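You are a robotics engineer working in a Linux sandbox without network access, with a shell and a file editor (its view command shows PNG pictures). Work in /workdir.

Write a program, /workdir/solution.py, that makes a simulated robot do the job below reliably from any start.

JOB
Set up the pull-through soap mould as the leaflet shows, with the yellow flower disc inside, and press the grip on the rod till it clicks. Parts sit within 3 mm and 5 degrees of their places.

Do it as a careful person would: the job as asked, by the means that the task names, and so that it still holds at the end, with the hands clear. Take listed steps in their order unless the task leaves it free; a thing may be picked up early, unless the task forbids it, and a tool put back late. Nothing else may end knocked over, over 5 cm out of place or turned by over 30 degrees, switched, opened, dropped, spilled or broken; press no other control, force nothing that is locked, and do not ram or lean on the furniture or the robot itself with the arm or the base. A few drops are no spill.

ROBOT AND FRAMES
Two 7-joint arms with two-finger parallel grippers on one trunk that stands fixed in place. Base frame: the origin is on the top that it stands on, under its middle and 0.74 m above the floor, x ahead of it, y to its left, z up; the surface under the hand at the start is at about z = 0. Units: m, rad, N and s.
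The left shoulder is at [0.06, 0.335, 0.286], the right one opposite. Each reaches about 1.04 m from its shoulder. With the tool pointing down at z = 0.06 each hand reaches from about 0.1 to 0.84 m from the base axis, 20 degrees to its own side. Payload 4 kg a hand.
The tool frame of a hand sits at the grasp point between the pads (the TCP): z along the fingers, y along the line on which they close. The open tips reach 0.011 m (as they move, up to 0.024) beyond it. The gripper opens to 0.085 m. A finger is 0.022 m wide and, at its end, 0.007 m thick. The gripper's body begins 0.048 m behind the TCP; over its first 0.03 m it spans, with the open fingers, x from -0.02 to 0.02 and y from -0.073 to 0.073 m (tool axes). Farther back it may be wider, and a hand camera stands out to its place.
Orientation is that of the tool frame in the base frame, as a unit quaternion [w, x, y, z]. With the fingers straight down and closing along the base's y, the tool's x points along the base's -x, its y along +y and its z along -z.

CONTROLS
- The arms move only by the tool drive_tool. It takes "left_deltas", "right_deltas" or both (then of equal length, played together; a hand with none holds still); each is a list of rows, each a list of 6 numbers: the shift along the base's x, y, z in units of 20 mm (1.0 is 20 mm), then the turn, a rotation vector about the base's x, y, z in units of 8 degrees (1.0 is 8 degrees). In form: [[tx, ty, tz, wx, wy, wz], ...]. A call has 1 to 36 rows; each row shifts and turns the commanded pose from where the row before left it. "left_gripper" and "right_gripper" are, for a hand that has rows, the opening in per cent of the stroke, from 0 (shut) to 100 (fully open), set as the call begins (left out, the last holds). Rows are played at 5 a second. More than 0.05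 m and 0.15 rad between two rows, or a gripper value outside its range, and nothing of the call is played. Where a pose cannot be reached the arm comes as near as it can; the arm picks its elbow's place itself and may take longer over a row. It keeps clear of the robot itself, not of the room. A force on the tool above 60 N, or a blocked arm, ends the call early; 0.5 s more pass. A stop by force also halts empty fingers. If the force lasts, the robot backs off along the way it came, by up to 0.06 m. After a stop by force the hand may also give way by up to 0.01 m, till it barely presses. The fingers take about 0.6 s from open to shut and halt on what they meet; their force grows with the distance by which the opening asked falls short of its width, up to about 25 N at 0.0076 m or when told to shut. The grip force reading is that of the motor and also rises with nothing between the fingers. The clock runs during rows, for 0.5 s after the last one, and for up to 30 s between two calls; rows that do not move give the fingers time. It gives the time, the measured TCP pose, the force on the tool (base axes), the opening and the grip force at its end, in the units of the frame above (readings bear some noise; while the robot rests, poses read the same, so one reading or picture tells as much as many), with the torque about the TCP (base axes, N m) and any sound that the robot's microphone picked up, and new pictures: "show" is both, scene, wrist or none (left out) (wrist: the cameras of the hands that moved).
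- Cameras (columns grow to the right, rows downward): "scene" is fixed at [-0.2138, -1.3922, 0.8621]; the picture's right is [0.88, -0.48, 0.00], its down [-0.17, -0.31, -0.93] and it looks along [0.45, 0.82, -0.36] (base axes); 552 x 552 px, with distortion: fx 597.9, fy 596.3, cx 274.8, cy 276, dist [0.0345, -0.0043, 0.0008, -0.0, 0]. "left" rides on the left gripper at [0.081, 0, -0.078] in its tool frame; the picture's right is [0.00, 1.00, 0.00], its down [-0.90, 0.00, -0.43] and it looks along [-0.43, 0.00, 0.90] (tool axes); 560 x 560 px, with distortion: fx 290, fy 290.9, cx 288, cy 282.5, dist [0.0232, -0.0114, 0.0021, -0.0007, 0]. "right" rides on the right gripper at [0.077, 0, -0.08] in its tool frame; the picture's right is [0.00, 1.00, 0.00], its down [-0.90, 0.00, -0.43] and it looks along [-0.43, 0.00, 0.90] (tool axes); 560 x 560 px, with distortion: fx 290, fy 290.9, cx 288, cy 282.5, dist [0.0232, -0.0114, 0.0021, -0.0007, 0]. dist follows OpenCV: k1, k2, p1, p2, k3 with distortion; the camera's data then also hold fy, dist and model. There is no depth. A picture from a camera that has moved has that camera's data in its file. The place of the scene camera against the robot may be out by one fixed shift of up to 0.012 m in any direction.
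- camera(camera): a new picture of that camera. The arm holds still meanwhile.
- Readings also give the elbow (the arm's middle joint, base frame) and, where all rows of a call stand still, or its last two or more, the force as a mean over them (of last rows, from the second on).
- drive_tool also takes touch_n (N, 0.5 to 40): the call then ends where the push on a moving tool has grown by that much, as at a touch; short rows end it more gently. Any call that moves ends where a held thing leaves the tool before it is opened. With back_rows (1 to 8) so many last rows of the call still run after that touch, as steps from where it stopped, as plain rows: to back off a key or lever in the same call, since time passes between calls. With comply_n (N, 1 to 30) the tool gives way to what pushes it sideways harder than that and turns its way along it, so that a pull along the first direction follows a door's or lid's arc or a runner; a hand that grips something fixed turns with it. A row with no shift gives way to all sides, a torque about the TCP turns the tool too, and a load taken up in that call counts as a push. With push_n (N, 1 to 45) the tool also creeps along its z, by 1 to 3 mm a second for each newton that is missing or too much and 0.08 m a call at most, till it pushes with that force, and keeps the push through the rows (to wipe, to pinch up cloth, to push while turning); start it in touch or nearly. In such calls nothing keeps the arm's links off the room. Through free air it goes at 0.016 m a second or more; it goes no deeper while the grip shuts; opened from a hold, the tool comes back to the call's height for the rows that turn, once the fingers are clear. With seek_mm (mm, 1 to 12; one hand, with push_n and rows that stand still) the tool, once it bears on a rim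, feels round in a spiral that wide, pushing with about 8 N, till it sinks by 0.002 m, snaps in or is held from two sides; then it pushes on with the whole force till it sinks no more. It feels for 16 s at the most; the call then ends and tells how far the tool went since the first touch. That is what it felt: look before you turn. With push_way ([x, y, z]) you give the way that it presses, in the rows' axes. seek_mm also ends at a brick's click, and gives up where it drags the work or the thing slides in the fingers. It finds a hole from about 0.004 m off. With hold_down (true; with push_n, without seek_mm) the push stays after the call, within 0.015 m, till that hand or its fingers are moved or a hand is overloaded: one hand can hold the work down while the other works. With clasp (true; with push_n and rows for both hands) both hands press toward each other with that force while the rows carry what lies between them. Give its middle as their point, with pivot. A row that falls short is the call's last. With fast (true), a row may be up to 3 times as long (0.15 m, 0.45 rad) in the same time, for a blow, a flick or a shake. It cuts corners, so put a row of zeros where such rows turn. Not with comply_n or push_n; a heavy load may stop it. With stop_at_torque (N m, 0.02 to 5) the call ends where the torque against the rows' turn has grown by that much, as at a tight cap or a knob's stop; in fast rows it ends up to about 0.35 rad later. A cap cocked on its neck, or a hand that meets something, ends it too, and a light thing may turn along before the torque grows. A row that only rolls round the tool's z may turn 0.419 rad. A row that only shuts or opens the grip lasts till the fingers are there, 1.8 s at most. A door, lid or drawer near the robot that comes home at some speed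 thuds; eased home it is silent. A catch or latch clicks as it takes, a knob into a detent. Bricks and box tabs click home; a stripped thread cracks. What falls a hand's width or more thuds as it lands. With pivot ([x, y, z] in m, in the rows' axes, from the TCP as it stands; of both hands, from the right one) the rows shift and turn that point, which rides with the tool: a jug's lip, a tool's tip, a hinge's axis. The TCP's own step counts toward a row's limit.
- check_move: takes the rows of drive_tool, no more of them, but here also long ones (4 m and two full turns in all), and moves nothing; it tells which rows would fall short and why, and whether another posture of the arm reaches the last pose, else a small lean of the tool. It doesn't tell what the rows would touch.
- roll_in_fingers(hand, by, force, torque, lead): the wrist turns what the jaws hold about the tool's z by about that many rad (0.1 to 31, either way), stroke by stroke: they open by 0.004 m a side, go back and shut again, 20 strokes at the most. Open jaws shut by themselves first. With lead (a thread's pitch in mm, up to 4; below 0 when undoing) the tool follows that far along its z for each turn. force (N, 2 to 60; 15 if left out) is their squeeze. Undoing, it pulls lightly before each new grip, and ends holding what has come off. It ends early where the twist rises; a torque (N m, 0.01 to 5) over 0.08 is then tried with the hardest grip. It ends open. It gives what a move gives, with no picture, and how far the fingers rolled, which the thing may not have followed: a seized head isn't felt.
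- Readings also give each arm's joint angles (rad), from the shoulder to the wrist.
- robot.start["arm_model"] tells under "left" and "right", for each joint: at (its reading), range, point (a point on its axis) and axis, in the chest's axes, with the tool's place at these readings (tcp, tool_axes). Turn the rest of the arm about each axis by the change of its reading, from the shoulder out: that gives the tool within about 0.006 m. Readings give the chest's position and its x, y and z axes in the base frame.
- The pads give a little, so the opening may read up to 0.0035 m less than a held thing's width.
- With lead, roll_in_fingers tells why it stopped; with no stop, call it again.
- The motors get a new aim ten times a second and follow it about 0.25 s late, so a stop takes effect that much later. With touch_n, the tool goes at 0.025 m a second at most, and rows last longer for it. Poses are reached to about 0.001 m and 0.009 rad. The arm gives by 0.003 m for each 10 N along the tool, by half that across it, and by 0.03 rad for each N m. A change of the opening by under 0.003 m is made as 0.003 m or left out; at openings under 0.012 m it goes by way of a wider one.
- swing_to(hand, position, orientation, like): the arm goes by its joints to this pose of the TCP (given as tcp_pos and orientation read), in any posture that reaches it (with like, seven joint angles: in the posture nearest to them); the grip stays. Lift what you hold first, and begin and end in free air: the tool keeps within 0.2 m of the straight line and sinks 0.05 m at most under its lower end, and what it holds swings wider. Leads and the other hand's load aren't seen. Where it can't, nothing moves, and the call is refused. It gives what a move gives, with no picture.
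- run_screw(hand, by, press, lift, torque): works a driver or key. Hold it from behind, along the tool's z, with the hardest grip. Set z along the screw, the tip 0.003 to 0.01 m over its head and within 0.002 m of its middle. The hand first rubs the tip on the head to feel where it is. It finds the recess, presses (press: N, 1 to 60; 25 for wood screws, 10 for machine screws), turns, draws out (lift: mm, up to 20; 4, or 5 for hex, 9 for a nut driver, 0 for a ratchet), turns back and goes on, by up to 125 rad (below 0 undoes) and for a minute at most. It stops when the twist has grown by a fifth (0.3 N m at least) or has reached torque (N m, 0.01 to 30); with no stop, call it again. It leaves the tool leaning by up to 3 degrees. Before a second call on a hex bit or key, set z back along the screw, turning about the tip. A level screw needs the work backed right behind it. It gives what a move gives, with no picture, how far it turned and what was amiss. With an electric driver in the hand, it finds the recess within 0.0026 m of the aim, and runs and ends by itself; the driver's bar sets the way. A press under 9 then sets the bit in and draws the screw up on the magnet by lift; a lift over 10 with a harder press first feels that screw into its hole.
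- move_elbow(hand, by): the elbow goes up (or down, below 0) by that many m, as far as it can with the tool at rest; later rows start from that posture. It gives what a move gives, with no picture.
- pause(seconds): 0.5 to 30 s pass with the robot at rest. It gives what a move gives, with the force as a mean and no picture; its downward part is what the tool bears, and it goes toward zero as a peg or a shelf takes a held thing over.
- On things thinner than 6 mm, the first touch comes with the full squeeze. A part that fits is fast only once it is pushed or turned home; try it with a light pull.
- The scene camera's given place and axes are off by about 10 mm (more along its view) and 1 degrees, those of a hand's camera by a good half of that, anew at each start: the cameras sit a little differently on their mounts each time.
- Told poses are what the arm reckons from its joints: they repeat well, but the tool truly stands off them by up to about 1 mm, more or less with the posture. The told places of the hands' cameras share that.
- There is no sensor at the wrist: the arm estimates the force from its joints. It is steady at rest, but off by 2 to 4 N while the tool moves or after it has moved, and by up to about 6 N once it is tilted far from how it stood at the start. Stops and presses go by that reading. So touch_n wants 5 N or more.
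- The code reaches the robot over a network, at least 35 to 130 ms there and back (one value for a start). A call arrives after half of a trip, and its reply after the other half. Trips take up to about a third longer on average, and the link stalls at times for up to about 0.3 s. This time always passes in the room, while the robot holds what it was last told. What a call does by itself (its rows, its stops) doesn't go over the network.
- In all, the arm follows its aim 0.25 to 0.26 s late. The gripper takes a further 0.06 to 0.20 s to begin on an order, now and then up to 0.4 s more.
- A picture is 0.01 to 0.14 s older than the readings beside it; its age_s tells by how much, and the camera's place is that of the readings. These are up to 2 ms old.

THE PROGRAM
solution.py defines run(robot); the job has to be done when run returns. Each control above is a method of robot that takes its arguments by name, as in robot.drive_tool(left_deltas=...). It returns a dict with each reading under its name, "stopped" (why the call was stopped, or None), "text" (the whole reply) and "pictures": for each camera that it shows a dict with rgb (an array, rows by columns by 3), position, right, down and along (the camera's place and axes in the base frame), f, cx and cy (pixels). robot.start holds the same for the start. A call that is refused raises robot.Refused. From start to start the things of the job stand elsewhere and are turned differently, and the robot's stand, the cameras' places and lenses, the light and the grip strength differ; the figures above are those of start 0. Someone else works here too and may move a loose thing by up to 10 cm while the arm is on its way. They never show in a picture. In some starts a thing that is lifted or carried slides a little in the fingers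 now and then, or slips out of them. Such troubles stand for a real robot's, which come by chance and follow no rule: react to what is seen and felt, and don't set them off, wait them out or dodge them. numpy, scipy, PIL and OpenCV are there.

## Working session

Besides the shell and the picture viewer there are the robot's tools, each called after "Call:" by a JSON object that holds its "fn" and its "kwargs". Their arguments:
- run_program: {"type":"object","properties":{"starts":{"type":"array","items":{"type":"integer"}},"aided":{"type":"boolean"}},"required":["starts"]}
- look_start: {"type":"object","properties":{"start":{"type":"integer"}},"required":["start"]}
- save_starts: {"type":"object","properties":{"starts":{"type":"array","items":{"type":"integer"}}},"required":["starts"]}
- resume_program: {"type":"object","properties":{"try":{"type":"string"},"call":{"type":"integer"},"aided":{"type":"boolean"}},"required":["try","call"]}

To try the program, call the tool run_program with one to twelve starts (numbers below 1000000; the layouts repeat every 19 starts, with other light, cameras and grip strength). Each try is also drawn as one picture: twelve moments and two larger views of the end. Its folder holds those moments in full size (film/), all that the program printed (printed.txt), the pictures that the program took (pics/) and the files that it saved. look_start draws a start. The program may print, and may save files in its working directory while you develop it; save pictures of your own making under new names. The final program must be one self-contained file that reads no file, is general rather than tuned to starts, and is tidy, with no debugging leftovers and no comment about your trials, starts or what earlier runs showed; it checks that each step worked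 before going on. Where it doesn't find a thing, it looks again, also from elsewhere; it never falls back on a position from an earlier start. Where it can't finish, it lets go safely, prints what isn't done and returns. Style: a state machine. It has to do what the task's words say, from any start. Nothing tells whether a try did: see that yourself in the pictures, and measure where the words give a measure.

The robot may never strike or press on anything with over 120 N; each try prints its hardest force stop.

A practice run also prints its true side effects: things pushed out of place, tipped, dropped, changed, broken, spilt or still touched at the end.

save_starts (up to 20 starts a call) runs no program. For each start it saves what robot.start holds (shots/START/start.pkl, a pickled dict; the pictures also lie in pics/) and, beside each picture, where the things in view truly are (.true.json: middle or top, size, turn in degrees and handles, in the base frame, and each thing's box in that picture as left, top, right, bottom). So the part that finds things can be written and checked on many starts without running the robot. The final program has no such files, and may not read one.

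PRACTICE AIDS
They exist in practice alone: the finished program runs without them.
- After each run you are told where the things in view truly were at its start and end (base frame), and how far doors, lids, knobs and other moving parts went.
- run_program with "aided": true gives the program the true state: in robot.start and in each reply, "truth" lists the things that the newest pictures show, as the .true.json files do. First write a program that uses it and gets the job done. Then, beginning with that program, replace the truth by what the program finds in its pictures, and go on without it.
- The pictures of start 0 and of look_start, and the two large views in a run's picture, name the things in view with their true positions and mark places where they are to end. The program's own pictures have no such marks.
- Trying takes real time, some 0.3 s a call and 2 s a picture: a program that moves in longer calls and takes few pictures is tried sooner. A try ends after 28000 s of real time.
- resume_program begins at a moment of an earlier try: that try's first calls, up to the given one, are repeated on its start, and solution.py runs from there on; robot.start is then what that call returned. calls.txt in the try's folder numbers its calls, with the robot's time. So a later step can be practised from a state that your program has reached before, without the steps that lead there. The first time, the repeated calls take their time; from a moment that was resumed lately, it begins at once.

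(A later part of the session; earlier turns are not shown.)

View /workdir/runs/024_start5/film.png

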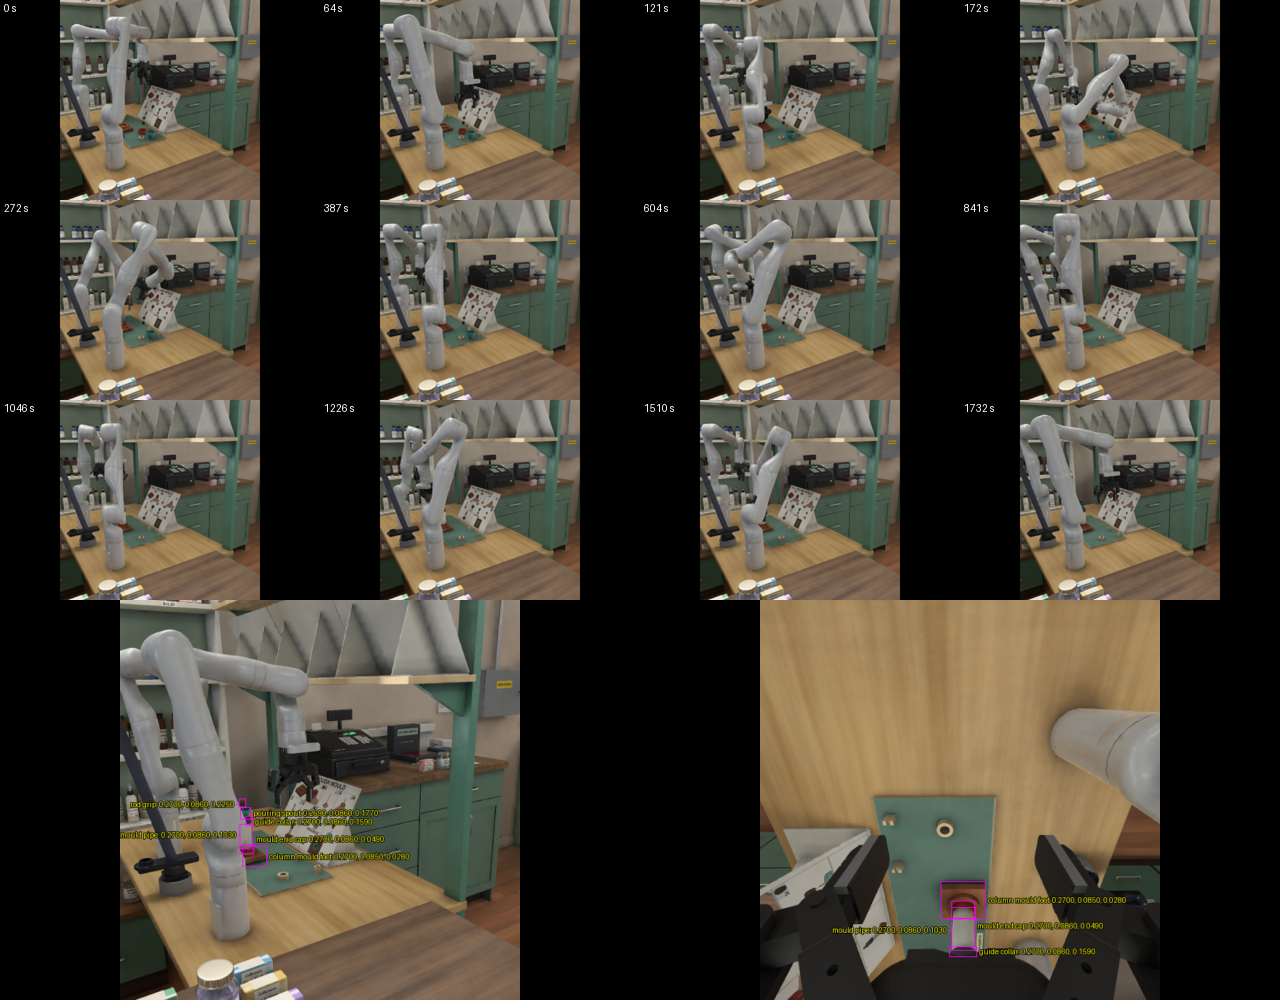

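```bash
cd /workdir && grep -nE "^(==|RESULT|   touch|   press|   #|   !!|[a-z])" runs/024_start10/log.txt | cut -c1-190 | tail -75; echo; grep -n "heard" runs/024_start*/log.txt | cut -c1-100
```

```text
191:== aim grip left #412 t891 real 1103
195:== seat grip left #422 t922 real 1150
196:   #423 drive_tool stopped in row 6 (left hand): the force on the tool changed by as much as was asked; the commanded pose now lies on the row's line, as far along as the tool got
197:   touch True proud 5.7 [-0.6 -0.1  1.2]
198:== press grip left #426 t929 real 1161
199:   press 12 [ 0.6 -0.9  3.6] [-0.2 -0.8 12.8] 0.0 0
200:   press 30 [ 2.4 -2.4  3.3] [-0.4 -1.1 28.8] 0.0 0
201:== inspect grip left #437 t956 real 1200
206:RESULT grip [-0.4 -0.5  4.8] 0.1
207:== press grip left #441 t968 real 1211
208:   press 12 [ 1.4 -1.2  3.9] [ 1.   0.6 11.7] 0.0 0
209:   press 38 [ 4.6 -3.5  3.2] [ 0.   0.2 38.5] 0.0 0
210:== inspect grip left #450 t988 real 1240
215:RESULT grip [-0.5 -0.9  5.2] 0.1
216:== press grip left #456 t1000 real 1251
217:   press 12 [-0.2 -0.8  4.3] [ 0.4  0.6 12.4] 0.0 0
218:   press 45 [ 0.4 -5.1  3.4] [ 0.6  1.3 45.2] 0.0 0
219:== inspect grip left #467 t1028 real 1289
224:RESULT grip [ 0. -1.  5.] 0.1
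225:inspect (grip): the grip does not sit in its place
226:== recover grip left #471 t1040 real 1299
227:== inspect grip left #475 t1045 real 1302
232:RESULT grip [-0.1 -1.   5. ] 0.1
233:inspect (grip): the grip does not sit in its place
234:== recover grip left #479 t1066 real 1316
235:== fetch grip left #483 t1071 real 1318
239:== carry grip left #493 t1085 real 1339
240:== aim grip left #494 t1087 real 1344
244:== seat grip left #507 t1114 real 1403
245:   #508 drive_tool stopped in row 5 (left hand): the force on the tool changed by as much as was asked; the commanded pose now lies on the row's line, as far along as the tool got
246:   touch True proud 6.4 [ 0.8 -1.7  1.4]
247:== press grip left #511 t1120 real 1411
248:   press 12 [ 2.  -1.3  4.6] [ 0.3  0.3 10.7] 0.0 0
249:   press 30 [ 4.1 -1.6  4. ] [ 1.6 -1.9 28.4] 0.0 0
250:== inspect grip left #523 t1146 real 1442
255:RESULT grip [-0.8 -0.2  5.2] 0.1
256:== press grip left #527 t1158 real 1452
257:   press 12 [ 0.8 -1.8  3.5] [ 1.4 -0.9 13.1] 0.0 0
258:   press 38 [ 2.4 -4.4  2.6] [-0.3 -1.9 37.8] 0.0 0
259:== inspect grip left #536 t1184 real 1487
264:RESULT grip [-0.5 -0.6  5. ] 0.2
265:== press grip left #541 t1202 real 1499
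266:   press 12 [ 1.1 -1.3  2.8] [ 1.9  0.5 12. ] 0.0 0
267:   press 45 [ 5.4 -4.5  1.8] [ 1. -1. 45.] 0.0 0
268:== inspect grip left #553 t1231 real 1538
273:RESULT grip [-0.6 -1.1  4.7] 0.2
274:inspect (grip): the grip does not sit in its place
275:== recover grip left #557 t1252 real 1551
276:== inspect grip left #561 t1256 real 1554
281:RESULT grip [-0.6 -0.9  5. ] 0.1
282:inspect (grip): the grip does not sit in its place
283:== recover grip left #566 t1274 real 1567
284:== fetch grip left #570 t1279 real 1569
288:== carry grip left #582 t1301 real 1590
289:== aim grip left #583 t1302 real 1592
293:== seat grip left #593 t1315 real 1617
294:   #594 drive_tool stopped in row 5 (left hand): the force on the tool changed by as much as was asked; the commanded pose now lies on the row's line, as far along as the tool got
295:   touch True proud 5.3 [ 1.3 -2.   2.5]
296:== press grip left #597 t1321 real 1628
297:   press 12 [1.4 0.5 4.1] [ 0.3 -0.5 11.6] 0.0 0
298:   press 30 [3.9 0.1 3.7] [ 0.6  0.8 29.7] 0.0 0
299:== inspect grip left #610 t1354 real 1672
304:RESULT grip [-1.1  1.5 -4.5] 0.3
305:inspect (grip): the grip is not to be seen in the mould
306:== recover grip left #617 t1372 real 1685
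307:== inspect grip left #621 t1376 real 1687
312:RESULT grip [-0.4  0.2  0.7] 0.1
313:inspect (grip): the grip is not to be seen in the mould
314:== recover grip left #626 t1392 real 1698
315:== search grip left #630 t1396 real 1700
316:search (grip): the grip is nowhere to be seen
317:== recover grip left #687 t1590 real 1828
318:== search grip left #691 t1595 real 1831
319:search (grip): the grip is nowhere to be seen
320:== give_up grip left #750 t1782 real 1967

runs/024_start10/log.txt:147:   #344 drive_tool heard: snap | stopped in row 6 (left hand): the forc
runs/024_start2/log.txt:144:   #370 drive_tool heard: snap | stopped in row 6 (left hand): the force
runs/024_start5/log.txt:145:   #362 drive_tool heard: snap | [('heard', 'snap')]
runs/024_start7/log.txt:142:   #349 drive_tool heard: snap | [('heard', 'snap')]
```

```bash
cd /workdir && cat src/e_plan.py; tail -40 runs/024_start7/log.txt | cut -c1-220
```

```text
# ----------------------------------------------------------------------------
# Obstacles and paths
# ----------------------------------------------------------------------------

class Block:
    """A box as an obstacle; extra is clearance that it asks for beyond the usual."""

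    def __init__(self, frame, half, extra=0.0):
        self.frame, self.inward, self.half, self.extra = frame, inverse(frame), np.array(half), extra

    @classmethod
    def between(cls, low, high, frame=np.eye(4), extra=0.0):
        low, high = np.array(low), np.array(high)
        return cls(frame @ pose((low + high) / 2), (high - low) / 2, extra)

    def distance(self, points):
        over = np.abs(apply(self.inward, points)) - self.half
        return np.linalg.norm(np.maximum(over, 0), axis=-1) + np.minimum(over.max(axis=-1), 0) - self.extra


class Drum:
    """A cylinder along the z of its frame as an obstacle."""

    def __init__(self, frame, radius, low, high, extra=0.0):
        self.inward = inverse(frame @ pose(UP * (low + high) / 2))
        self.radius, self.half, self.extra = radius, (high - low) / 2, extra

    def distance(self, points):
        local = apply(self.inward, points)
        out, over = np.hypot(local[..., 0], local[..., 1]) - self.radius, np.abs(local[..., 2]) - self.half
        return np.hypot(np.maximum(out, 0), np.maximum(over, 0)) + np.minimum(np.maximum(out, over), 0) - self.extra


class Balls:
    """An arm's links as an obstacle."""

    def __init__(self, centres, radii):
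        self.centres, self.radii = centres, radii

    def distance(self, points):
        square = (points ** 2).sum(axis=-1)[..., None] - 2 * points @ self.centres.T + (self.centres ** 2).sum(axis=-1)
        return (np.sqrt(np.maximum(square, 0)) - self.radii).min(axis=-1)


def solids(body, extra=0.0):
    """A body as obstacles."""
    shape = body.shape
    drums = [Drum(body.pose, r * MM, low * MM, high * MM, extra)
             for r, low, high in DRUMS.get(body.name, [(shape.radius / MM, 0, shape.height / MM)])]
    return drums if shape.plate is None else drums + [Block.between(*shape.plate, body.pose, extra)]


def hand_points(opening, pitch):
    """Points on the hand's surface in the tool frame."""
    return np.vstack([box_points(frame, half, pitch * (1 if half.min() < 0.012 else 1.6))
                      for frame, half in hand_boxes(opening)])


def clearance(obstacles, tools, points):
    """For each tool pose, the least distance of its points from the obstacles."""
    placed = points @ tools[:, :3, :3].transpose(0, 2, 1) + tools[:, None, :3, 3]
    middle = (points.min(axis=0) + points.max(axis=0)) / 2
    bound = np.linalg.norm(points - middle, axis=1).max()
    middles = tools[:, :3, :3] @ middle + tools[:, :3, 3]
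    least = np.full(len(tools), 0.05)
    for obstacle in obstacles:
        near = obstacle.distance(middles) < bound + 0.05
        if near.any():
            least[near] = np.minimum(least[near], obstacle.distance(placed[near]).min(axis=1))
    return least


class Space:
    """Tells how much room one arm has, with its hand and load, among given obstacles."""

    def __init__(self, kinematics, obstacles, points):
        self.kinematics, self.obstacles, self.points = kinematics, obstacles, points
        self.pedestal = pedestal(kinematics)

    def links_room(self, q):
        tools, centres, radii = self.kinematics.links(q)
        room = np.min([(o.distance(centres) - radii).min(axis=1) for o in self.obstacles], axis=0)
        room = np.minimum(room, (self.pedestal.distance(centres[:, 12:]) - radii[12:]).min(axis=1))
        hand = np.concatenate([tools[:, None, :3, 3] + tools[:, None, :3, :3] @ p
                               for p in ([0, 0, -0.02], [0.06, 0, -0.1], [0, 0, -0.1])], axis=1)
        fold = np.linalg.norm(hand[:, :, None] - centres[:, None, :7], axis=3).min(axis=(1, 2)) - 0.11
        return np.minimum(room, fold), tools

    def hand_room(self, tools):
        return clearance(self.obstacles + [self.pedestal], tools, self.points)

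    def room(self, q):
        room, tools = self.links_room(q)
        return np.minimum(room, self.hand_room(tools))

    def options(self, runs, penalty=0.0):
        """The ways in which the arm can follow one of the runs of tool poses, best first."""
        kinematics = self.kinematics
        hand_room = np.full(len(runs), np.inf)
        for step in reversed(range(runs.shape[1])):
            free = hand_room > MM
            hand_room[free] = np.minimum(hand_room[free], self.hand_room(runs[free, step]))
        free = np.flatnonzero(hand_room > MM)
        q, index, swivel = kinematics.solve(runs[free, 0])
        if not len(q):
            return []
        index = free[index]
        first = q = kinematics.follow(q, runs[index, 0])[0]
        good, slack, room = np.ones(len(q), bool), np.full(len(q), 0.4), np.full(len(q), 0.04)
        for step in range(runs.shape[1]):
            q, reached = kinematics.follow(q, runs[index, step], 3)
            good &= reached
            slack, room = np.minimum(slack, kinematics.slack(q)), np.minimum(room, self.links_room(q)[0])
        cost = ((penalty + 100 * np.maximum(0.015 - hand_room, 0))[index]
                + 40 * (0.04 - room) + 5 * (0.4 - slack) + np.abs(swivel) / 80)
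        good &= (slack > 0.1) & (room > 0.01)
        return [Option(cost[i], index[i], first[i]) for i in np.argsort(cost) if good[i]]

    def path(self, start, options):
        """One of the best options, and postures that lead to it by free straight lines in joint space; or None.

        Trees grow from both ends. With time they take in worse options, and pass closer to the obstacles.
        """
        options = options[:10] + options[10:40:3] + options[40:400:12]
        ends = np.array([start] + [option.posture for option in options])
        room_at_ends, margin = self.room(ends), 0.02

        def free_part(a, b):
            line = np.linspace(a, b, int(effort(b - a) / 0.025) + 2)
            needed = np.minimum(margin, (room_at_ends - 0.002 + 0.08 * effort(line[:, None] - ends)).min(axis=1))
            for first in range(1, len(line), 12):
                blocked = np.flatnonzero(self.room(line[first:first + 12]) < needed[first:first + 12])
                if len(blocked):
                    return line[1:first + blocked[0] - 1], False
            return line[1:], True

        def grow(tree, aim):
            route = tree[effort(np.array([route[-1] for route in tree]) - aim).argmin()]
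            line, whole = free_part(route[-1], aim)
            for q in line[::-8][::-1]:
                route = route + [q]
                tree.append(route)
            return route, whole

        outward, inward, waiting = [[start]], [], list(options)
        for step in range(600):
            margin = max(0.02 - step / 15000, 0.008)
            while waiting and waiting[0].cost < options[0].cost + 1 + (step / 60) ** 2:
                option = waiting.pop(0)
                inward.append([option, option.posture])
                if free_part(start, option.posture)[1]:
                    return option, [start, option.posture]
            tree, other = (inward, outward) if step % 2 else (outward, inward)
            near = grow(tree, self.beside(tree[RANDOM.integers(len(tree))][-1]))[0]
            far, met = grow(other, near[-1])
            if met:
                (option, *back), route = (near, far) if step % 2 else (far, near)
                route, short = route[1:] + back[-2::-1], [start]
                while route:
                    reach = next(k for k in reversed(range(len(route))) if not k or free_part(short[-1], route[k])[1])
                    short, route = short + [route[reach]], route[reach + 1:]
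                return option, short
        return None

    def beside(self, q):
        """A random posture near this one: with the joints moved anyhow, or with the tool mainly shifted up and back."""
        tool = self.kinematics.forward(q[None])[0][0]
        if RANDOM.random() < 0.3:
            q = q + RANDOM.normal(0, 0.1, 7) / JOINT_WEIGHT
        else:
            goal = shifted(tool, RANDOM.normal(0.04 * (UP - tool[:3, 2]), 0.07))
            q = self.kinematics.follow(q[None] + RANDOM.normal(0, 0.15, 7), goal[None], 2)[0][0]
        return np.clip(q, *self.kinematics.limits.T + [[0.08], [-0.08]])


Option = collections.namedtuple("Option", "cost index posture")
RANDOM = np.random.default_rng(0)
JOINT_WEIGHT = np.array([0.35, 0.45, 0.3, 0.4, 0.25, 0.3, 0.1])
DRUMS = {"foot": [(42.3, 0, 38)], "rod": [(8, 0, 4), (3, 0, 186)], "spout": [(10, 0, 15), (22, 15, 28), (28, 28, 47)],
         **{name: [(21.5, 0, 3), (7.5, 0, 17)] for name in ("disc", "star", "wheel")}}


def effort(change):
    """About how far a change of the joint angles moves the arm, in m."""
    return np.abs(change) @ JOINT_WEIGHT


def columns(options):
    """The options' costs, indices and postures as arrays."""
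    return (np.array(column) for column in zip(*options))


def pedestal(kinematics):
    return Drum(pose(kinematics.shoulder * [1, 1, 0]), 0.048, 0, 0.3)


def standing_things(leaflet):
    """The robot's mast and the leaflet's stand; leaflet is the sheet's frame at the middle of its lower edge."""
    return [Block.between((-0.12, -0.045, 0), (0.08, 0.045, 0.14)),
            Block.between((-0.03, -0.03, 0), (0.03, 0.03, 0.85), pose((0, 0, 0.1), about("y", -11)), extra=0.005),
            Block.between((-0.006, -0.22, 0), (0.2, 0.22, 0.335), leaflet)]


def room(leaflet):
    """The bench, the shelf above it and the furniture around it."""
    shelf = leaflet[0, 3] - 0.045
    return [Block.between((-2, -2, -1), (2, 2, 0)),
            Block.between((shelf, -2, 0.6), (2, 2, 2)),
            Block.between((shelf, -2, 0.48), (2, -0.38, 2)),
            Block.between((shelf, 0.62, 0.48), (2, 2, 2)),
            Block.between((shelf + 0.22, -2, 0), (2, 2, 2)),
            Block.between((-2, -2, 0), (-0.35, 2, 2)),
            Block.between((-2, 0.71, 0), (2, 2, 2)),
            Block.between((-2, -2, 0), (2, -0.46, 0.22))]


def fixtures(board):
    """The kit's board, with the rod's cradle and the ring on it; board is the frame under the board's middle."""
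    return [Block.between((-0.13, -0.29, -0.1), (0.13, 0.29, BOARD_TOP), board),
            Drum(board @ pose((-0.02, -0.22, 0)), 0.0185, 0, 0.025, 0.002),
            *(Block(board @ pose((0.094, y, 0.018)), (0.015, 0.006, 0.018), 0.002) for y in (-0.11, -0.246))]
== press grip right #524 t1078 real 1443
press (grip): there is no free way for the right arm
== recover grip right #525 t1081 real 1444
== inspect grip right #529 t1085 real 1447
  fit122 #536 | foot d[-0.3 1.3 -0.5] 0.1° t0.2 s0.57/551 err[-0.1 -0.6 -1.0] T0
  among123 #536 | rod d[-10.8 -7.5 -0.7] 8.2° t8.2 s0.40/72 err[-10.9 -8.1 -1.7] T0
  among124 #536 | grip d[-0.4 0.3 4.6] 0.0° t0.1 s0.61/140 err[0.0 -0.1 0.2] T0
  fit125 #536 | foot d[0.2 -0.3 -0.1] 0.1° t0.2 s0.58/555 err[0.1 -0.9 -1.0] T0 | grip d[-0.1 -0.1 0.1] 0.0° t0.1 s0.60/139 err[-0.1 -0.1 0.3] T0 | rod d[0.0 -0.1 -0.0] 0.1° t8.2 s0.40/72 err[-10.9 -8.2 -1.7] T0
RESULT grip [-0.7  0.4  4.8] 0.1
== press grip right #536 t1102 real 1460
press (grip): there is no free way for the right arm
== recover grip right #537 t1105 real 1461
== inspect grip right #541 t1109 real 1464
  fit126 #547 | foot d[-0.1 -0.0 -0.2] 0.0° t0.2 s0.55/580 err[-0.0 -0.9 -1.3] T0
  among127 #547 | rod d[5.4 -5.0 -0.5] 4.5° t4.5 s0.40/69 err[5.4 -5.9 -1.8] T0
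  among128 #547 | grip d[-0.4 0.0 5.1] 0.1° t0.2 s0.69/148 err[0.1 -0.5 0.3] T0
  fit129 #547 | foot d[0.0 -0.2 0.2] 0.0° t0.2 s0.56/582 err[-0.0 -1.1 -1.0] T0 | grip d[-0.1 0.3 0.0] 0.0° t0.2 s0.69/147 err[0.0 -0.2 0.3] T0 | rod d[-0.0 0.1 0.0] 0.1° t4.4 s0.38/69 err[5.4 -5.8 -1.8] T0
RESULT grip [-0.4  0.5  4.9] 0.1
== press grip right #547 t1122 real 1476
press (grip): there is no free way for the right arm
== recover grip right #548 t1125 real 1477
== inspect grip right #552 t1129 real 1480
  fit130 #559 | foot d[0.1 0.0 0.1] 0.1° t0.2 s0.63/527 err[0.1 -1.0 -0.9] T0
  among131 #559 | rod d[-0.4 8.7 -0.4] 5.5° t5.5 s0.48/51 err[-0.3 7.7 -1.4] T0
  among132 #559 | grip d[-0.7 0.5 5.1] 0.2° t0.2 s0.63/158 err[-0.0 0.0 0.6] T0
  fit133 #559 | foot d[-0.0 -0.0 0.2] 0.0° t0.2 s0.63/526 err[0.1 -1.1 -0.7] T0 | grip d[0.1 0.0 -0.1] 0.0° t0.2 s0.62/158 err[0.1 0.0 0.5] T0 | rod d[0.2 -0.1 -0.1] 0.1° t5.5 s0.50/53 err[-0.1 7.6 -1.5] T0
RESULT grip [-0.5  0.5  4.7] 0.2
== press grip right #559 t1151 real 1496
press (grip): there is no free way for the right arm
== recover grip right #560 t1154 real 1497
== inspect grip right #564 t1158 real 1500
  fit134 #570 | foot d[-0.1 -0.7 -0.0] 0.0° t0.3 s0.62/528 err[-0.0 -1.8 -0.7] T0
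  among135 #570 | rod d[-0.1 7.9 -0.3] 4.9° t4.9 s0.48/49 err[-0.1 6.2 -1.0] T0
  among136 #570 | grip d[-0.3 0.5 4.4] 0.1° t0.3 s0.61/159 err[0.2 -0.5 0.2] T0
  fit137 #570 | foot d[0.3 -0.1 -0.2] 0.0° t0.3 s0.62/526 err[0.3 -1.9 -0.9] T0 | grip d[0.1 0.0 0.1] 0.0° t0.3 s0.61/159 err[0.3 -0.5 0.2] T0 | rod d[-0.0 -0.0 -0.1] 0.0° t4.9 s0.48/51 err[-0.1 6.1 -1.0] T0
RESULT grip [-0.6  0.6  4.7] 0.1
== press grip right #570 t1180 real 1515
press (grip): there is no free way for the right arm
== give_up grip right #571 t1182 real 1516
Not done: the grip.
```

```bash
cd /workdir && cat mock.py; ls runs/024_start7/s05*.pkl; cat t18.py | head -50
```

```text
# kinematic stand-in for the robot: exercises the planning without pictures
import sys; sys.path.insert(0,'/workdir')
import core,pickle,json,time,functools
from core import *
from dv import NAMES
np.set_printoptions(suppress=True,linewidth=200,precision=3)
class Mock:
    class Refused(Exception): pass
    def __init__(s,layout):
        s.start=pickle.load(open('/workdir/shots/%d/start.pkl'%layout,'rb')); s.n=0; s.t=0
        s.k={h:Kinematics(s.start,h) for h in SIDES}; s.q={h:np.array(s.start[h+'_joint angles']) for h in SIDES}; s.o={h:0.085 for h in SIDES}; s.width=0.02; s.job=None; s.worst=[]
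        s.start.update(s.reply())
    def tool(s,h): return s.k[h].forward(s.q[h][None])[0][0]
    def reply(s,stopped=None):
        d={'stopped':stopped,'text':'','t':s.t}; s.n+=1
        for h in SIDES:
            t=s.tool(h); d[h+'_tcp_pos']=t[:3,3]; d[h+'_orientation']=np.roll(Rotation.from_matrix(t[:3,:3]).as_quat(),1); d[h+'_joint angles']=s.q[h]; d[h+'_opening']=s.o[h]; d[h+'_force']=np.zeros(3); d[h+'_torque']=np.zeros(3)
        return d
    def swing_to(s,hand,position,orientation,like):
        s.t+=1.5+np.abs(s.q[hand]-like).max(); s.q[hand]=np.array(like); return s.reply()
    def pause(s,seconds): s.t+=seconds; return s.reply()
    def drive_tool(s,**k):
        for h in SIDES:
            if h+'_deltas' not in k: continue
            t=s.tool(h)
            if h+'_gripper' in k: s.o[h]=k[h+'_gripper']*0.00085 or s.width
            for r in k[h+'_deltas']:
                t=pose(t[:3,3]+np.array(r[:3])*0.02,rotation(np.radians(8*np.array(r[3:])))@t[:3,:3]); q,ok=s.k[h].follow(s.q[h][None],t[None]); s.q[h]=q[0]; s.t+=0.2
                if not ok[0] or s.k[h].slack(q[0])<0: print('   !! out of range',h,q[0]); break
        s.t+=0.6
        return s.reply()
REFS={int(r['path'].split('start')[1].split('/')[0])%19:r for r in pickle.load(open('/workdir/refs.pkl','rb'))}
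def fake_among(body,trials,views,others): body.pose=trials[0]; body.support=1
core.fit_among=fake_among
class Dry(Job):
    def __init__(s,layout):
        super().__init__(Mock(layout)); s.layout=layout; s.poses=dict(REFS[layout]['poses']); s.robot.job=s
        for t in json.load(open('/workdir/shots/%d/pics/000_scene.true.json'%layout))['things']:
            n=NAMES.get(t['name'])
            if n=='pipe' and t['tilt']>45:
                R=about('z',t['yaw'])@about('y',90); s.poses[n]=pose(np.array(t['centre'])-R[:,2]*0.06,R)
    def find_sheets(s):
        s.board,s.leaflet=(Body(n,s.poses[n]) for n in('board','leaflet'))
        for h in s.hands: h.drive(shifted(h.pose,[-0.05,0,0]),pace=0.02)
        return True
    def calibrate(s,views): s.things={n:Body(n,s.poses[n]) for n in THINGS}; s.lost=[]
    def look(s,hand): return None
    def refit(s,bodies,views,*a):
        for b in bodies: b.support=1
    def review(s,*a): pass
    def take(s,body,plans):
        for h in s.hands:
            def sf(o,h=h):
                if o>0: s.robot.width=o-SPARE
                Hand.set_fingers(h,o)
            h.set_fingers=sf
        try: return super().take(body,plans)
        finally:
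            s.robot.width=0
            for h in s.hands: del h.set_fingers
    def forget(s,name):
        if name in s.things: s.poses[name]=s.things[name].pose
        super().forget(name)
    def look_for(s,name):
        b=Body(name,s.poses[name]); t=b.tilt; rests=RESTS[name]
        rest={'disc':0 if t<80 else 135 if t<160 else 180,'collar':0 if t<78 else 90 if t<110 else 180,'cap':0 if t<60 else 90 if t<115 else 180,'spout':0 if t<12 else 63 if t<130 else 180,'grip':0 if t<30 else 82 if t<140 else 180}.get(name,90)
        s.things[name]=s.lay(name,b.middle,bearing(b.axis),rest); print('   settled',name,round(t),'->',rest,b.middle); return []
    def lay(s,name,xy,yaw,tilt):
        b=Body(name,pose(axes=about('z',yaw)@about('y',tilt)))
        inside=(s.board.shape.plate[1,:2]-np.abs(apply(inverse(s.board.pose),np.r_[xy[:2],0])[:2])).min()
        b.pose=shifted(b.pose,np.r_[xy[:2]-b.middle[:2],BOARD_TOP*(inside>0)-b.lowest]); return b
def timed(job,verbose=True):
    log=[]
    for st in 'orient level_foot fetch carry aim seat press inspect recover finish give_up set_aside'.split():
        if not hasattr(job,st): continue
        def wrap(f):
            @functools.wraps(f)
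            def g():
                t=time.process_time(); n=job.robot.n
                try: return f()
                finally: log.append('%s/%s/%s %.0fs'%(f.__name__,job.name,job.hand and job.hand.side[0],time.process_time()-t))
            return g
        setattr(job,st,wrap(getattr(job,st)))
    return log
def one(layout):
    import io
    out=io.StringIO()
    with contextlib.redirect_stdout(out):
        job=Dry(layout); log=timed(job); t=time.process_time(); job.run()
    lines=[l for l in out.getvalue().split('\n') if l and not l.startswith(('RESULT','   press','   touch'))]
    return '%d: seated %d cpu %.0f t %.0f calls %d hands %s | %s | slow %s'%(layout,len(job.stack),time.process_time()-t,job.robot.t,job.robot.n,''.join(l.split('/')[2][0] for l in log if l.startswith('seat')),' ; '.join(dict.fromkeys(lines)),[l for l in log if float(l.split()[-1][:-1])>12])
if __name__=='__main__':
    from multiprocessing import Pool
    for o in Pool(2).imap(one,[int(a) for a in sys.argv[1:]] or range(19)): print(o,flush=True)
runs/024_start7/s0507.pkl
runs/024_start7/s0511.pkl
runs/024_start7/s0515.pkl
runs/024_start7/s0519.pkl
runs/024_start7/s0524.pkl
runs/024_start7/s0525.pkl
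runs/024_start7/s0529.pkl
runs/024_start7/s0536.pkl
runs/024_start7/s0537.pkl
runs/024_start7/s0541.pkl
runs/024_start7/s0547.pkl
runs/024_start7/s0548.pkl
runs/024_start7/s0552.pkl
runs/024_start7/s0559.pkl
runs/024_start7/s0560.pkl
runs/024_start7/s0564.pkl
runs/024_start7/s0570.pkl
runs/024_start7/s0571.pkl
from mock import *
def restore(layout):
    d=pickle.load(open('v/fail%d.pkl'%layout,'rb')); job=Dry(layout); job.find_sheets(); job.robot.q=d['q']; job.robot.o=d['o']; job.hands[0].readings.update(job.robot.reply())
    job.things={n:Body(n,p) for n,p in d['things'].items()}; job.hand=job.hands[SIDES.index(d['side'])]; job.hand.load=job.things.get(d['load']); job.hand.grasp=d['grasp']; job.name=d['name']; job.seated=d['seated']
    return job,d['options']
if __name__=='__main__':
  for L in map(int,sys.argv[1:]):
    job,options=restore(L); hand=job.other(job.hand); obs=job.obstacles(hand); goal=options[0][2]
    print(L,'leaflet',job.leaflet.place)
    for q in np.linspace(hand.posture,goal,12):
        tools,c,r=hand.kinematics.links(q[None]); a=np.array([(o.distance(c)-r)[0] for o in obs]); i,j=np.unravel_index(a.argmin(),a.shape)
        h=np.array([clearance([o],tools,hand.points())[0] for o in obs])
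        print('  tcp',tools[0,:3,3],'elbow',c[0,7],'link',j,'obs',i,type(obs[i]).__name__,'%.3f'%a.min(),'hand obs',h.argmin(),type(obs[h.argmin()]).__name__,'%.3f'%h.min(),len(obs))
```

```bash
cd /workdir && cat src/c_fit.py src/d_find.py
```

```text
# ----------------------------------------------------------------------------
# Pictures, and fitting shapes to their edges
# ----------------------------------------------------------------------------

def hidden(eye, points, screens, bodies=()):
    """Which points lie behind one of the screens (blocks) or bodies."""
    rays, distance = unit(points - eye), np.linalg.norm(points - eye, axis=1)
    covered = np.zeros(len(points), bool)

    def passing(middle, radius):
        gap = norm(middle - eye)
        return np.flatnonzero(rays @ (middle - eye) >= (np.sqrt(gap ** 2 - radius ** 2) if gap > radius else -gap))

    for block in screens:
        near = passing(block.frame[:3, 3], norm(block.half) + MM)
        if len(near):
            entry = box_entry(apply(block.inward, eye), rays[near] @ block.frame[:3, :3], block.half + MM / 2)
            covered[near] |= entry < distance[near]
    for body in bodies:
        near = passing(body.middle, np.hypot(body.shape.radius, body.shape.height / 2))
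        if len(near):
            entry = body.shape.hit(apply(inverse(body.pose), eye), rays[near] @ body.pose[:3, :3])
            covered[near] |= entry < distance[near] - MM
    return covered


class Lens:
    """What a camera's data leave out: how it truly sits on its mount, and its colour cast."""

    def __init__(self):
        self.mount, self.cast = np.eye(4), np.zeros(2)


class View:
    """A hand camera's picture; screens are the blocks that hide things in it."""

    def __init__(self, picture, lens, screens):
        self.image = picture["rgb"].astype(np.float32)
        axes = np.stack([picture[k] for k in ("right", "down", "along")], axis=1)
        self.told = pose(picture["position"], Rotation.from_matrix(axes).as_matrix())
        self.matrix = np.array([[picture["f"], 0, picture["cx"]], [0, picture["fy"], picture["cy"]], [0, 0, 1]])
        self.distortion = np.array(picture["dist"], float)
        self.lens, self.screens, self.shift = lens, screens, np.zeros(3)
        logs = np.log(cv2.GaussianBlur(self.image, (0, 0), 0.8) + 8)
        self.tint, self.brightness = logs[..., ::2] - logs[..., 1:2], logs.mean(axis=2)
        self.grid = np.mgrid[2:self.image.shape[0]:4, 2:self.image.shape[1]:4][::-1].reshape(2, -1).T
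        self.likenesses = {}

    @property
    def pose(self):
        return shifted(self.told @ self.lens.mount, self.shift)

    def project(self, points):
        """Pixels of points; those far outside the field of view land outside the picture."""
        local = apply(inverse(self.pose), points)
        x, y = np.moveaxis(np.clip(local[..., :2] / np.maximum(local[..., 2:], 1e-6), -1.6, 1.6), -1, 0)
        k1, k2, p1, p2, k3 = self.distortion
        r = x * x + y * y
        gain = 1 + np.minimum(r, 2.5) * (k1 + np.minimum(r, 2.5) * (k2 + np.minimum(r, 2.5) * k3))
        bent = np.stack([x * gain + 2 * p1 * x * y + p2 * (r + 2 * x * x),
                         y * gain + p1 * (r + 2 * y * y) + 2 * p2 * x * y], axis=-1)
        return bent * np.diag(self.matrix)[:2] + self.matrix[:2, 2]

    def rays(self, pixels):
        flat = cv2.undistortPoints(np.array(pixels, float).reshape(-1, 1, 2), self.matrix, self.distortion)[:, 0]
        return unit(np.c_[flat, np.ones(len(flat))]) @ self.pose[:3, :3].T

    def within(self, pixels, margin=0):
        return ((pixels >= margin) & (pixels <= np.array(self.image.shape[1::-1]) - 1 - margin)).all(axis=-1)

    def hidden(self, points, others=()):
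        return hidden(self.pose[:3, 3], points, self.screens, others)

    def likeness(self, name):
        """How much each pixel has the thing's colour, from 0 to 1."""
        if name not in self.likenesses:
            a, b, width, (darkest, brightest) = (np.array(v, np.float32) for v in COLOURS[name])
            offset = self.tint - (self.lens.cast + a).astype(np.float32)
            share = np.clip(offset @ (b - a) / ((b - a) @ (b - a)), 0, 1)
            square = ((offset - share[..., None] * (b - a)) ** 2).sum(axis=2) / (width ** 2 + 2 * np.exp(-2 * self.brightness))
            beyond = np.maximum(np.maximum(darkest - self.brightness, self.brightness - brightest), 0) / 0.15
            self.likenesses[name] = np.minimum(1.3 * np.exp(-(square + beyond ** 2) / 2), 1)
        return self.likenesses[name]

    def votes(self, name, others=()):
        """How much each pixel speaks for the thing (1) or against it (-1); 0 where the bench is hidden."""
        eye, rays = self.pose[:3, 3], self.rays(self.grid)
        bench = eye + rays * ((0.012 - eye[2]) / np.minimum(rays[:, 2], -0.1))[:, None]
        seen = (rays[:, 2] < -0.1) & ~self.hidden(bench, others)
        seen = cv2.resize(seen.reshape(-1, len(np.unique(self.grid[:, 0]))).astype(np.float32), self.image.shape[1::-1])
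        seen[[0, -1]] = seen[:, [0, -1]] = 0
        return (2 * self.likeness(name) - 1) * seen

    def balance(self):
        """Take the camera's colour cast from the kit's board, if enough of it shows."""
        green = np.mean(COLOURS["board"][:2], axis=0)
        below = self.grid[self.rays(self.grid)[:, 2] < -0.8]
        tints, cast = self.tint[below[:, 1], below[:, 0]] - green, np.zeros(2)
        for width in (0.15, 0.08, 0.05):
            near = np.linalg.norm(tints - cast, axis=1) < width
            if near.sum() < 300:
                return
            cast = np.median(tints[near], axis=0)
        self.lens.cast = cast


def sample(image, pixels):
    flat = pixels.reshape(len(pixels), -1, 2).astype(np.float32)
    values = cv2.remap(image, flat, None, cv2.INTER_LINEAR, borderMode=cv2.BORDER_REPLICATE)
    return values.reshape(pixels.shape[:-1] + image.shape[2:])


class Body:
    """A shape at a pose, with a prior: where it is expected, and how surely along and about which axes."""

    def __init__(self, name, where, spread=(30, 30, 30), swing_spread=(30, 30, 30), axes=None):
        self.name, self.shape, self.pose = name, SHAPES[name], where.copy()
        self.support, self.seen = 0.0, 0
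        self.expect(spread, swing_spread, axes)

    def expect(self, spread, swing_spread, axes=None):
        """Take the present pose as the expected one, give or take so many mm and degrees."""
        axes = np.eye(3) if axes is None else axes
        self.expected = self.pose.copy()
        self.certainty = np.zeros((6, 6))
        self.certainty[:3, :3] = axes / (np.array(spread) * MM) ** 2 @ axes.T
        self.certainty[3:, 3:] = axes / np.radians(swing_spread) ** 2 @ axes.T
        return self

    @property
    def place(self):
        return self.pose[:3, 3]

    @property
    def axis(self):
        return self.pose[:3, 2]

    @property
    def tilt(self):
        return angle(self.axis, UP)

    @property
    def middle(self):
        return self.at(self.shape.height / 2)

    @property
    def lowest(self):
        return apply(self.pose, self.shape.skin)[:, 2].min()

    @property
    def evidence(self):
        """How much the edges that were found outweigh those that were missed."""
        return self.seen * (self.support - 0.25)

    def at(self, height):
        return self.place + height * self.axis

    def edges(self, view, others=(), pitch=3.0):
        """The visible edge points, their pixels and normals, and the pixels that they move per m."""
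        eye = view.pose[:3, 3]
        distance = norm(self.middle - eye)
        if not view.within(view.project(apply(self.pose, self.shape.skin))).any():
            return None
        points, tangents = self.shape.edges(apply(inverse(self.pose), eye), pitch * distance / view.matrix[0, 0])
        points, tangents = apply(self.pose, points), tangents @ self.pose[:3, :3].T
        moved = view.project(points + 1e-4 * np.vstack([np.zeros(3), np.eye(3)])[:, None])
        pixels, slopes = moved[0], (moved[1:] - moved[0]) / 1e-4
        along = np.einsum("nk,knj->nj", tangents, slopes)
        normals = unit(along)[:, ::-1] * [1, -1]
        keep = view.within(pixels, 4) & (np.linalg.norm(along, axis=1) * distance > 0.15 * view.matrix[0, 0])
        keep[keep] = ~view.hidden(points[keep], [b for b in others if b.name != self.name])
        if keep.sum() < 8:
            return None
        return points[keep], pixels[keep], normals[keep], np.einsum("nj,knj->nk", normals, slopes)[keep]

    def match(self, view, pixels, normals, reach):
        """Along each normal, the offset in pixels of the picture's matching edge, and its weight from 0 to 1.

        An edge has to show the body's colour on the sides where the body lies, unless it is shiny.
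        With a long reach, all points first vote on a common shift.
        """
        steps = np.arange(-reach - 2, reach + 2.01, 0.5)
        line = pixels[:, None] + normals[:, None] * steps[:, None]
        aside = (normals[:, ::-1] * [1, -1])[:, None, None] * np.array([-1.2, 0, 1.2])[:, None]
        colours = sample(view.image, line[:, :, None] + aside).mean(axis=2)
        slope = np.linalg.norm(colours[:, 4:-2] - colours[:, 2:-4], axis=2) / (25 + colours.mean(axis=(1, 2)))[:, None]
        before, here, after = slope[:, :-2], slope[:, 1:-1], slope[:, 2:]
        steps = steps[4:-4]

        like = sample(view.likeness(self.name), line)
        rays = view.rays(np.vstack([pixels - 1.5 * normals, pixels + 1.5 * normals])) @ self.pose[:3, :3]
        inside = np.isfinite(self.shape.hit(apply(inverse(self.pose), view.pose[:3, 3]), rays)).reshape(2, -1, 1)
        like = np.stack([np.maximum(like[:, :-8], like[:, 1:-7]), np.maximum(like[:, 8:], like[:, 7:-1])])
        agreement = 0.8 if self.name in SHINY else np.where(inside, 0.3 + 0.7 * like, 1 - 0.7 * like).prod(axis=0)
        clear = np.where((here >= before) & (here > after), np.clip((here - 0.015) / 0.07, 0, 1), 0) * agreement

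        common = np.zeros(len(pixels))
        if reach > 3:
            shifts = np.mgrid[-reach:reach + 1, -reach:reach + 1].reshape(2, -1).T
            shifts = shifts[np.linalg.norm(shifts, axis=1) <= reach]
            blurred = cv2.blur(cv2.dilate(clear, np.ones((1, 3))), (3, 1))
            columns = np.round(2 * (normals @ shifts.T + reach)).astype(int)
            votes = np.take_along_axis(blurred, columns, axis=1).sum(axis=0)
            common = normals @ shifts[np.argmax(votes * (1 - 0.2 * np.linalg.norm(shifts, axis=1) / reach))]
        window = min(reach, 3)
        merit = clear * (0.15 + here) * np.exp(-((steps - common[:, None]) / window) ** 2)
        best = np.arange(len(pixels)), merit.argmax(axis=1)
        bend = np.minimum(before[best] - 2 * here[best] + after[best], -1e-9)
        offset = steps[best[1]] + np.clip(0.25 * (before[best] - after[best]) / bend, -0.25, 0.25)
        return offset, clear[best] / (1 + ((offset - common) / (0.35 * window)) ** 2)


def fit(bodies, views, reaches=(5, 3, 2, 2), others=(), lenses=(), play=0.0):
    """Move the bodies till their edges lie on those of the views.

    The mounts of the given lenses are corrected along with them, and each view
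    may shift by about play (m). Each body's support becomes the share of its
    visible edges that was found.
    """
    first_view, first_mount = 6 * len(bodies), 6 * len(bodies) + 3 * len(views)
    size = first_mount + 6 * len(lenses)
    for reach in reaches:
        matrix, vector = np.zeros((size, size)), np.zeros(size)

        def prior(first, certainty, error):
            span = slice(first, first + len(error))
            matrix[span, span] += certainty
            vector[span] += certainty @ error

        for i, body in enumerate(bodies):
            prior(6 * i, body.certainty, np.r_[body.expected[:3, 3] - body.place,
                                               rotation_vector(body.expected[:3, :3] @ body.pose[:3, :3].T)])
            found = [np.zeros(0)]
            for j, view in enumerate(views):
                edges = body.edges(view, [*bodies, *others], 3 if reach <= 3 else 4.5)
                if edges is None:
                    continue
                points, pixels, normals, slopes = edges
                offset, weight = body.match(view, pixels, normals, reach)
                found.append(weight)
                weight = weight * weight.mean()
                columns = [np.arange(6) + 6 * i, np.arange(3) + first_view + 3 * j]
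                blocks = [slopes, np.cross(points - body.place, slopes), -slopes]
                if view.lens in lenses:
                    camera = view.pose
                    columns.append(np.arange(6) + first_mount + 6 * lenses.index(view.lens))
                    blocks += [-slopes @ camera[:3, :3], -np.cross(points - camera[:3, 3], slopes) @ camera[:3, :3]]
                columns, jacobian = np.concatenate(columns), np.hstack(blocks)
                matrix[np.ix_(columns, columns)] += jacobian.T * weight @ jacobian
                vector[columns] += jacobian.T @ (weight * offset)
            found = np.concatenate(found)
            body.support, body.seen = found.sum() / max(len(found), 20), len(found)
        for j, view in enumerate(views):
            prior(first_view + 3 * j, np.eye(3) / max(play, 1e-6) ** 2, -view.shift)
        for k, lens in enumerate(lenses):
            prior(first_mount + 6 * k, np.diag(1 / np.repeat([6 * MM, 0.012], 3) ** 2),
                  -np.r_[lens.mount[:3, 3], rotation_vector(lens.mount[:3, :3])])
        step = np.linalg.solve(matrix, vector)
        for i, body in enumerate(bodies):
            body.pose = pose(body.place + step[6 * i:6 * i + 3], rotation(step[6 * i + 3:6 * i + 6]) @ body.pose[:3, :3])
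        for j, view in enumerate(views):
            view.shift = view.shift + step[first_view + 3 * j:][:3]
        for k, lens in enumerate(lenses):
            change = step[first_mount + 6 * k:][:6]
            lens.mount = lens.mount @ pose(change[:3], rotation(change[3:]))
    for view in views:
        view.shift = np.zeros(3)


def fit_among(body, trials, views, others):
    """Fit the body from whichever of the trial poses agrees best with the views; the first is the likeliest."""
    rivals = [copy.copy(body) for _ in trials]
    for rival, where in zip(rivals, trials):
        rival.pose = rival.expected = where
    first = rivals[0]
    for reaches, kept in (((6, 3), 3), ((4, 3, 2, 2), 1)):
        for rival in rivals:
            fit([rival], views, reaches, others, play=MM)
        rivals = sorted(rivals, key=lambda rival: -rival.evidence - 0.01 * rival.seen * (rival is first))[:kept]
    vars(body).update(vars(rivals[0]))


# ----------------------------------------------------------------------------
# Finding things
# ----------------------------------------------------------------------------

BENCH = ((0.04, -0.44), (0.66, 0.68))
FOUND = 0.33
# The tilts, in degrees, at which each thing can come to rest.
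RESTS = {"cap": (0, 90, 180), "rod": (90,), "disc": (0, 20, 135, 180), "pipe": (0, 90), "collar": (0, 20, 90, 180),
         "spout": (0, 63, 180), "grip": (0, 82, 180)}


class Outline:
    """Tells how much of a thing's colour its outline takes in, less the other colours, at poses near a first one."""

    def __init__(self, body, views, votes, margin):
        self.shape, self.sights = body.shape, []
        for view, image in zip(views, votes):
            eye = view.pose[:3, 3]
            scale = view.matrix[0, 0] / norm(body.middle - eye)
            pixels = view.project(apply(body.pose, body.shape.skin))
            low = np.maximum(pixels.min(axis=0) - margin * scale, 0)
            high = np.minimum(pixels.max(axis=0) + margin * scale, image.shape[::-1])
            if (high - low).min() > 5:
                step = np.sqrt((high - low).prod() / (5000 if body.name in ("rod", "board", "leaflet") else 700))
                grid = np.mgrid[low[0]:high[0]:step, low[1]:high[1]:step].reshape(2, -1).T
                weights = sample(image, grid[:, None])[:, 0] * (step / scale) ** 2
                if weights.any():
                    self.sights.append((eye, view.rays(grid[weights != 0]), weights[weights != 0]))

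    def area(self, where):
        return sum(weights[np.isfinite(self.shape.hit(apply(inverse(where), eye), rays @ where[:3, :3]))].sum()
                   for eye, rays, weights in self.sights)

    def settle(self, body, step):
        """Slide and turn the body to the best pose, by first steps of so many m; gives the area."""
        middle, first = body.middle, body.pose
        arm = max(body.shape.radius, body.shape.height / 2)
        count = 2 if body.shape.plate is None and not round(body.tilt) % 180 else 3

        def placed(x):
            turn = rotation(UP * x[2:].sum() / arm)
            return pose(middle + [*x[:2], 0], turn) @ shifted(first, -middle)

        best = minimize(lambda x: -self.area(placed(x)), np.zeros(count), method="Nelder-Mead", options={
            "initial_simplex": step * np.eye(count + 1, count, -1), "xatol": step / 8, "fatol": np.inf, "maxfev": 60})
        body.pose = placed(best.x)
        return -best.fun


def find_sheet(name, views):
    """The board or the leaflet, or None."""
    slope = about("y", LEAFLET_SLOPE * (name == "leaflet"))
    body = Body(name, pose((0.4, 0.1, 0), slope))
    outline = Outline(body, views, [view.votes(name) for view in views], 1.0)
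    body.pose = max((pose(p, slope) for p in np.mgrid[0.2:0.7:0.1, -0.2:0.5:0.1, 0:1].reshape(3, -1).T), key=outline.area)
    if max(outline.settle(body, step) for step in (0.04, 0.01)) < 0.02:
        return None
    fit([body.expect((30, 30, 0.1), (0.01, 0.01, 5))], views, (12, 6, 3), play=0.008)
    return body


def attitudes(name):
    """The ways in which a thing may stand or lie, in groups that look alike."""
    if name == "foot":
        return [[about("z", yaw) for yaw in range(0, 90, 10)]]
    step = {"rod": 5, "pipe": 12}.get(name, 30)
    return [[about("z", yaw) @ about("y", tilt) for yaw in range(0, 360 if tilt % 180 else 1, step)]
            for tilt in RESTS.get(name, (0,))]


def guesses(name, views, votes, area, levels):
    """A few poses for each way of resting on the given levels at which the thing's colour fills its shape."""
    shape, thin = SHAPES[name], name == "rod"
    pitch = 0.003 if thin else 0.005
    grid = np.mgrid[area[0][0]:area[1][0]:pitch, area[0][1]:area[1][1]:pitch, 0:1].reshape(3, -1).T
    points = np.unique((shape.surface(0.012, 6, 0.003) - UP * shape.height / 2).round(3), axis=0)
    narrow, wide = ([cv2.dilate(image, np.ones((size, size))) for image in votes] for size in (3, 5 if thin else 15))

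    def tally(images, places):
        chunks = np.array_split(places, len(places) // 30000 + 1)
        return np.concatenate([sum(sample(image, view.project(chunk)).mean(axis=1) for image, view in zip(images, views))
                               for chunk in chunks])

    found = []
    for group in attitudes(name):
        resting = -((shape.skin - UP * shape.height / 2) @ group[0].T)[:, 2].min() + 0.004 * (name == "foot")
        middles = np.vstack([grid + UP * (resting + level) for level in levels])
        strength = tally(wide, middles[:, None])
        likely = np.argsort(-strength)[:900 if len(group) < 40 else 500]
        middles = middles[likely[strength[likely] > 0]]
        if not len(middles):
            continue
        scores = np.array([tally(narrow, middles[:, None] + points @ axes.T) for axes in group])
        for _ in range(4 if thin else 2):
            turn, place = np.unravel_index(scores.argmax(), scores.shape)
            if scores[turn, place] < -0.4 * len(views):
                break
            found.append(Body(name, pose(middles[place] - group[turn][:, 2] * shape.height / 2, group[turn])))
            near = np.linalg.norm(middles - middles[place], axis=1) < max(0.02, shape.height / 4)
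            alike = np.array([axes[:, 2] @ group[turn][:, 2] > 0.5 for axes in group])
            scores[np.ix_(alike, near)] = -np.inf
    return found


def best_views(body, views, count):
    """The views that show most of the body."""
    points = apply(body.pose, body.shape.skin[::5])

    def merit(view):
        shown = view.within(view.project(points), 5) & ~view.hidden(points)
        return shown.mean() / norm(view.pose[:3, 3] - body.middle) ** 0.5

    return sorted(views, key=merit, reverse=True)[:count]


def sketches(name, views, others=(), area=BENCH, levels=(0, BOARD_TOP)):
    """The likeliest poses of a thing by its colour and outline alone, best first."""
    votes = [view.votes(name, others) for view in views]
    bodies = guesses(name, views, votes, area, levels + (0.027,) * (name == "rod"))
    areas = [Outline(body, views, votes, 0.012).settle(body, 0.003 if name == "rod" else 0.006) for body in bodies]
    return [bodies[i] for i in np.argsort(areas)[::-1][:6] if areas[i] >= min(max(areas) / 2, max(areas) - 0.001)]


def find(name, views, others=(), **where):
    """The thing as the views show it, or None."""
    trials = sketches(name, views, others, **where)
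    for body in trials:
        fit([body.expect((12, 12, 5), (15, 15, 15))], best_views(body, views, 4), (7, 5, 3, 2, 2), others, play=MM)
    return max((body for body in trials if body.support > FOUND and body.lowest > -0.003), default=None,
               key=lambda body: body.evidence * (1.3 if body.tilt < 30 else 1))
```

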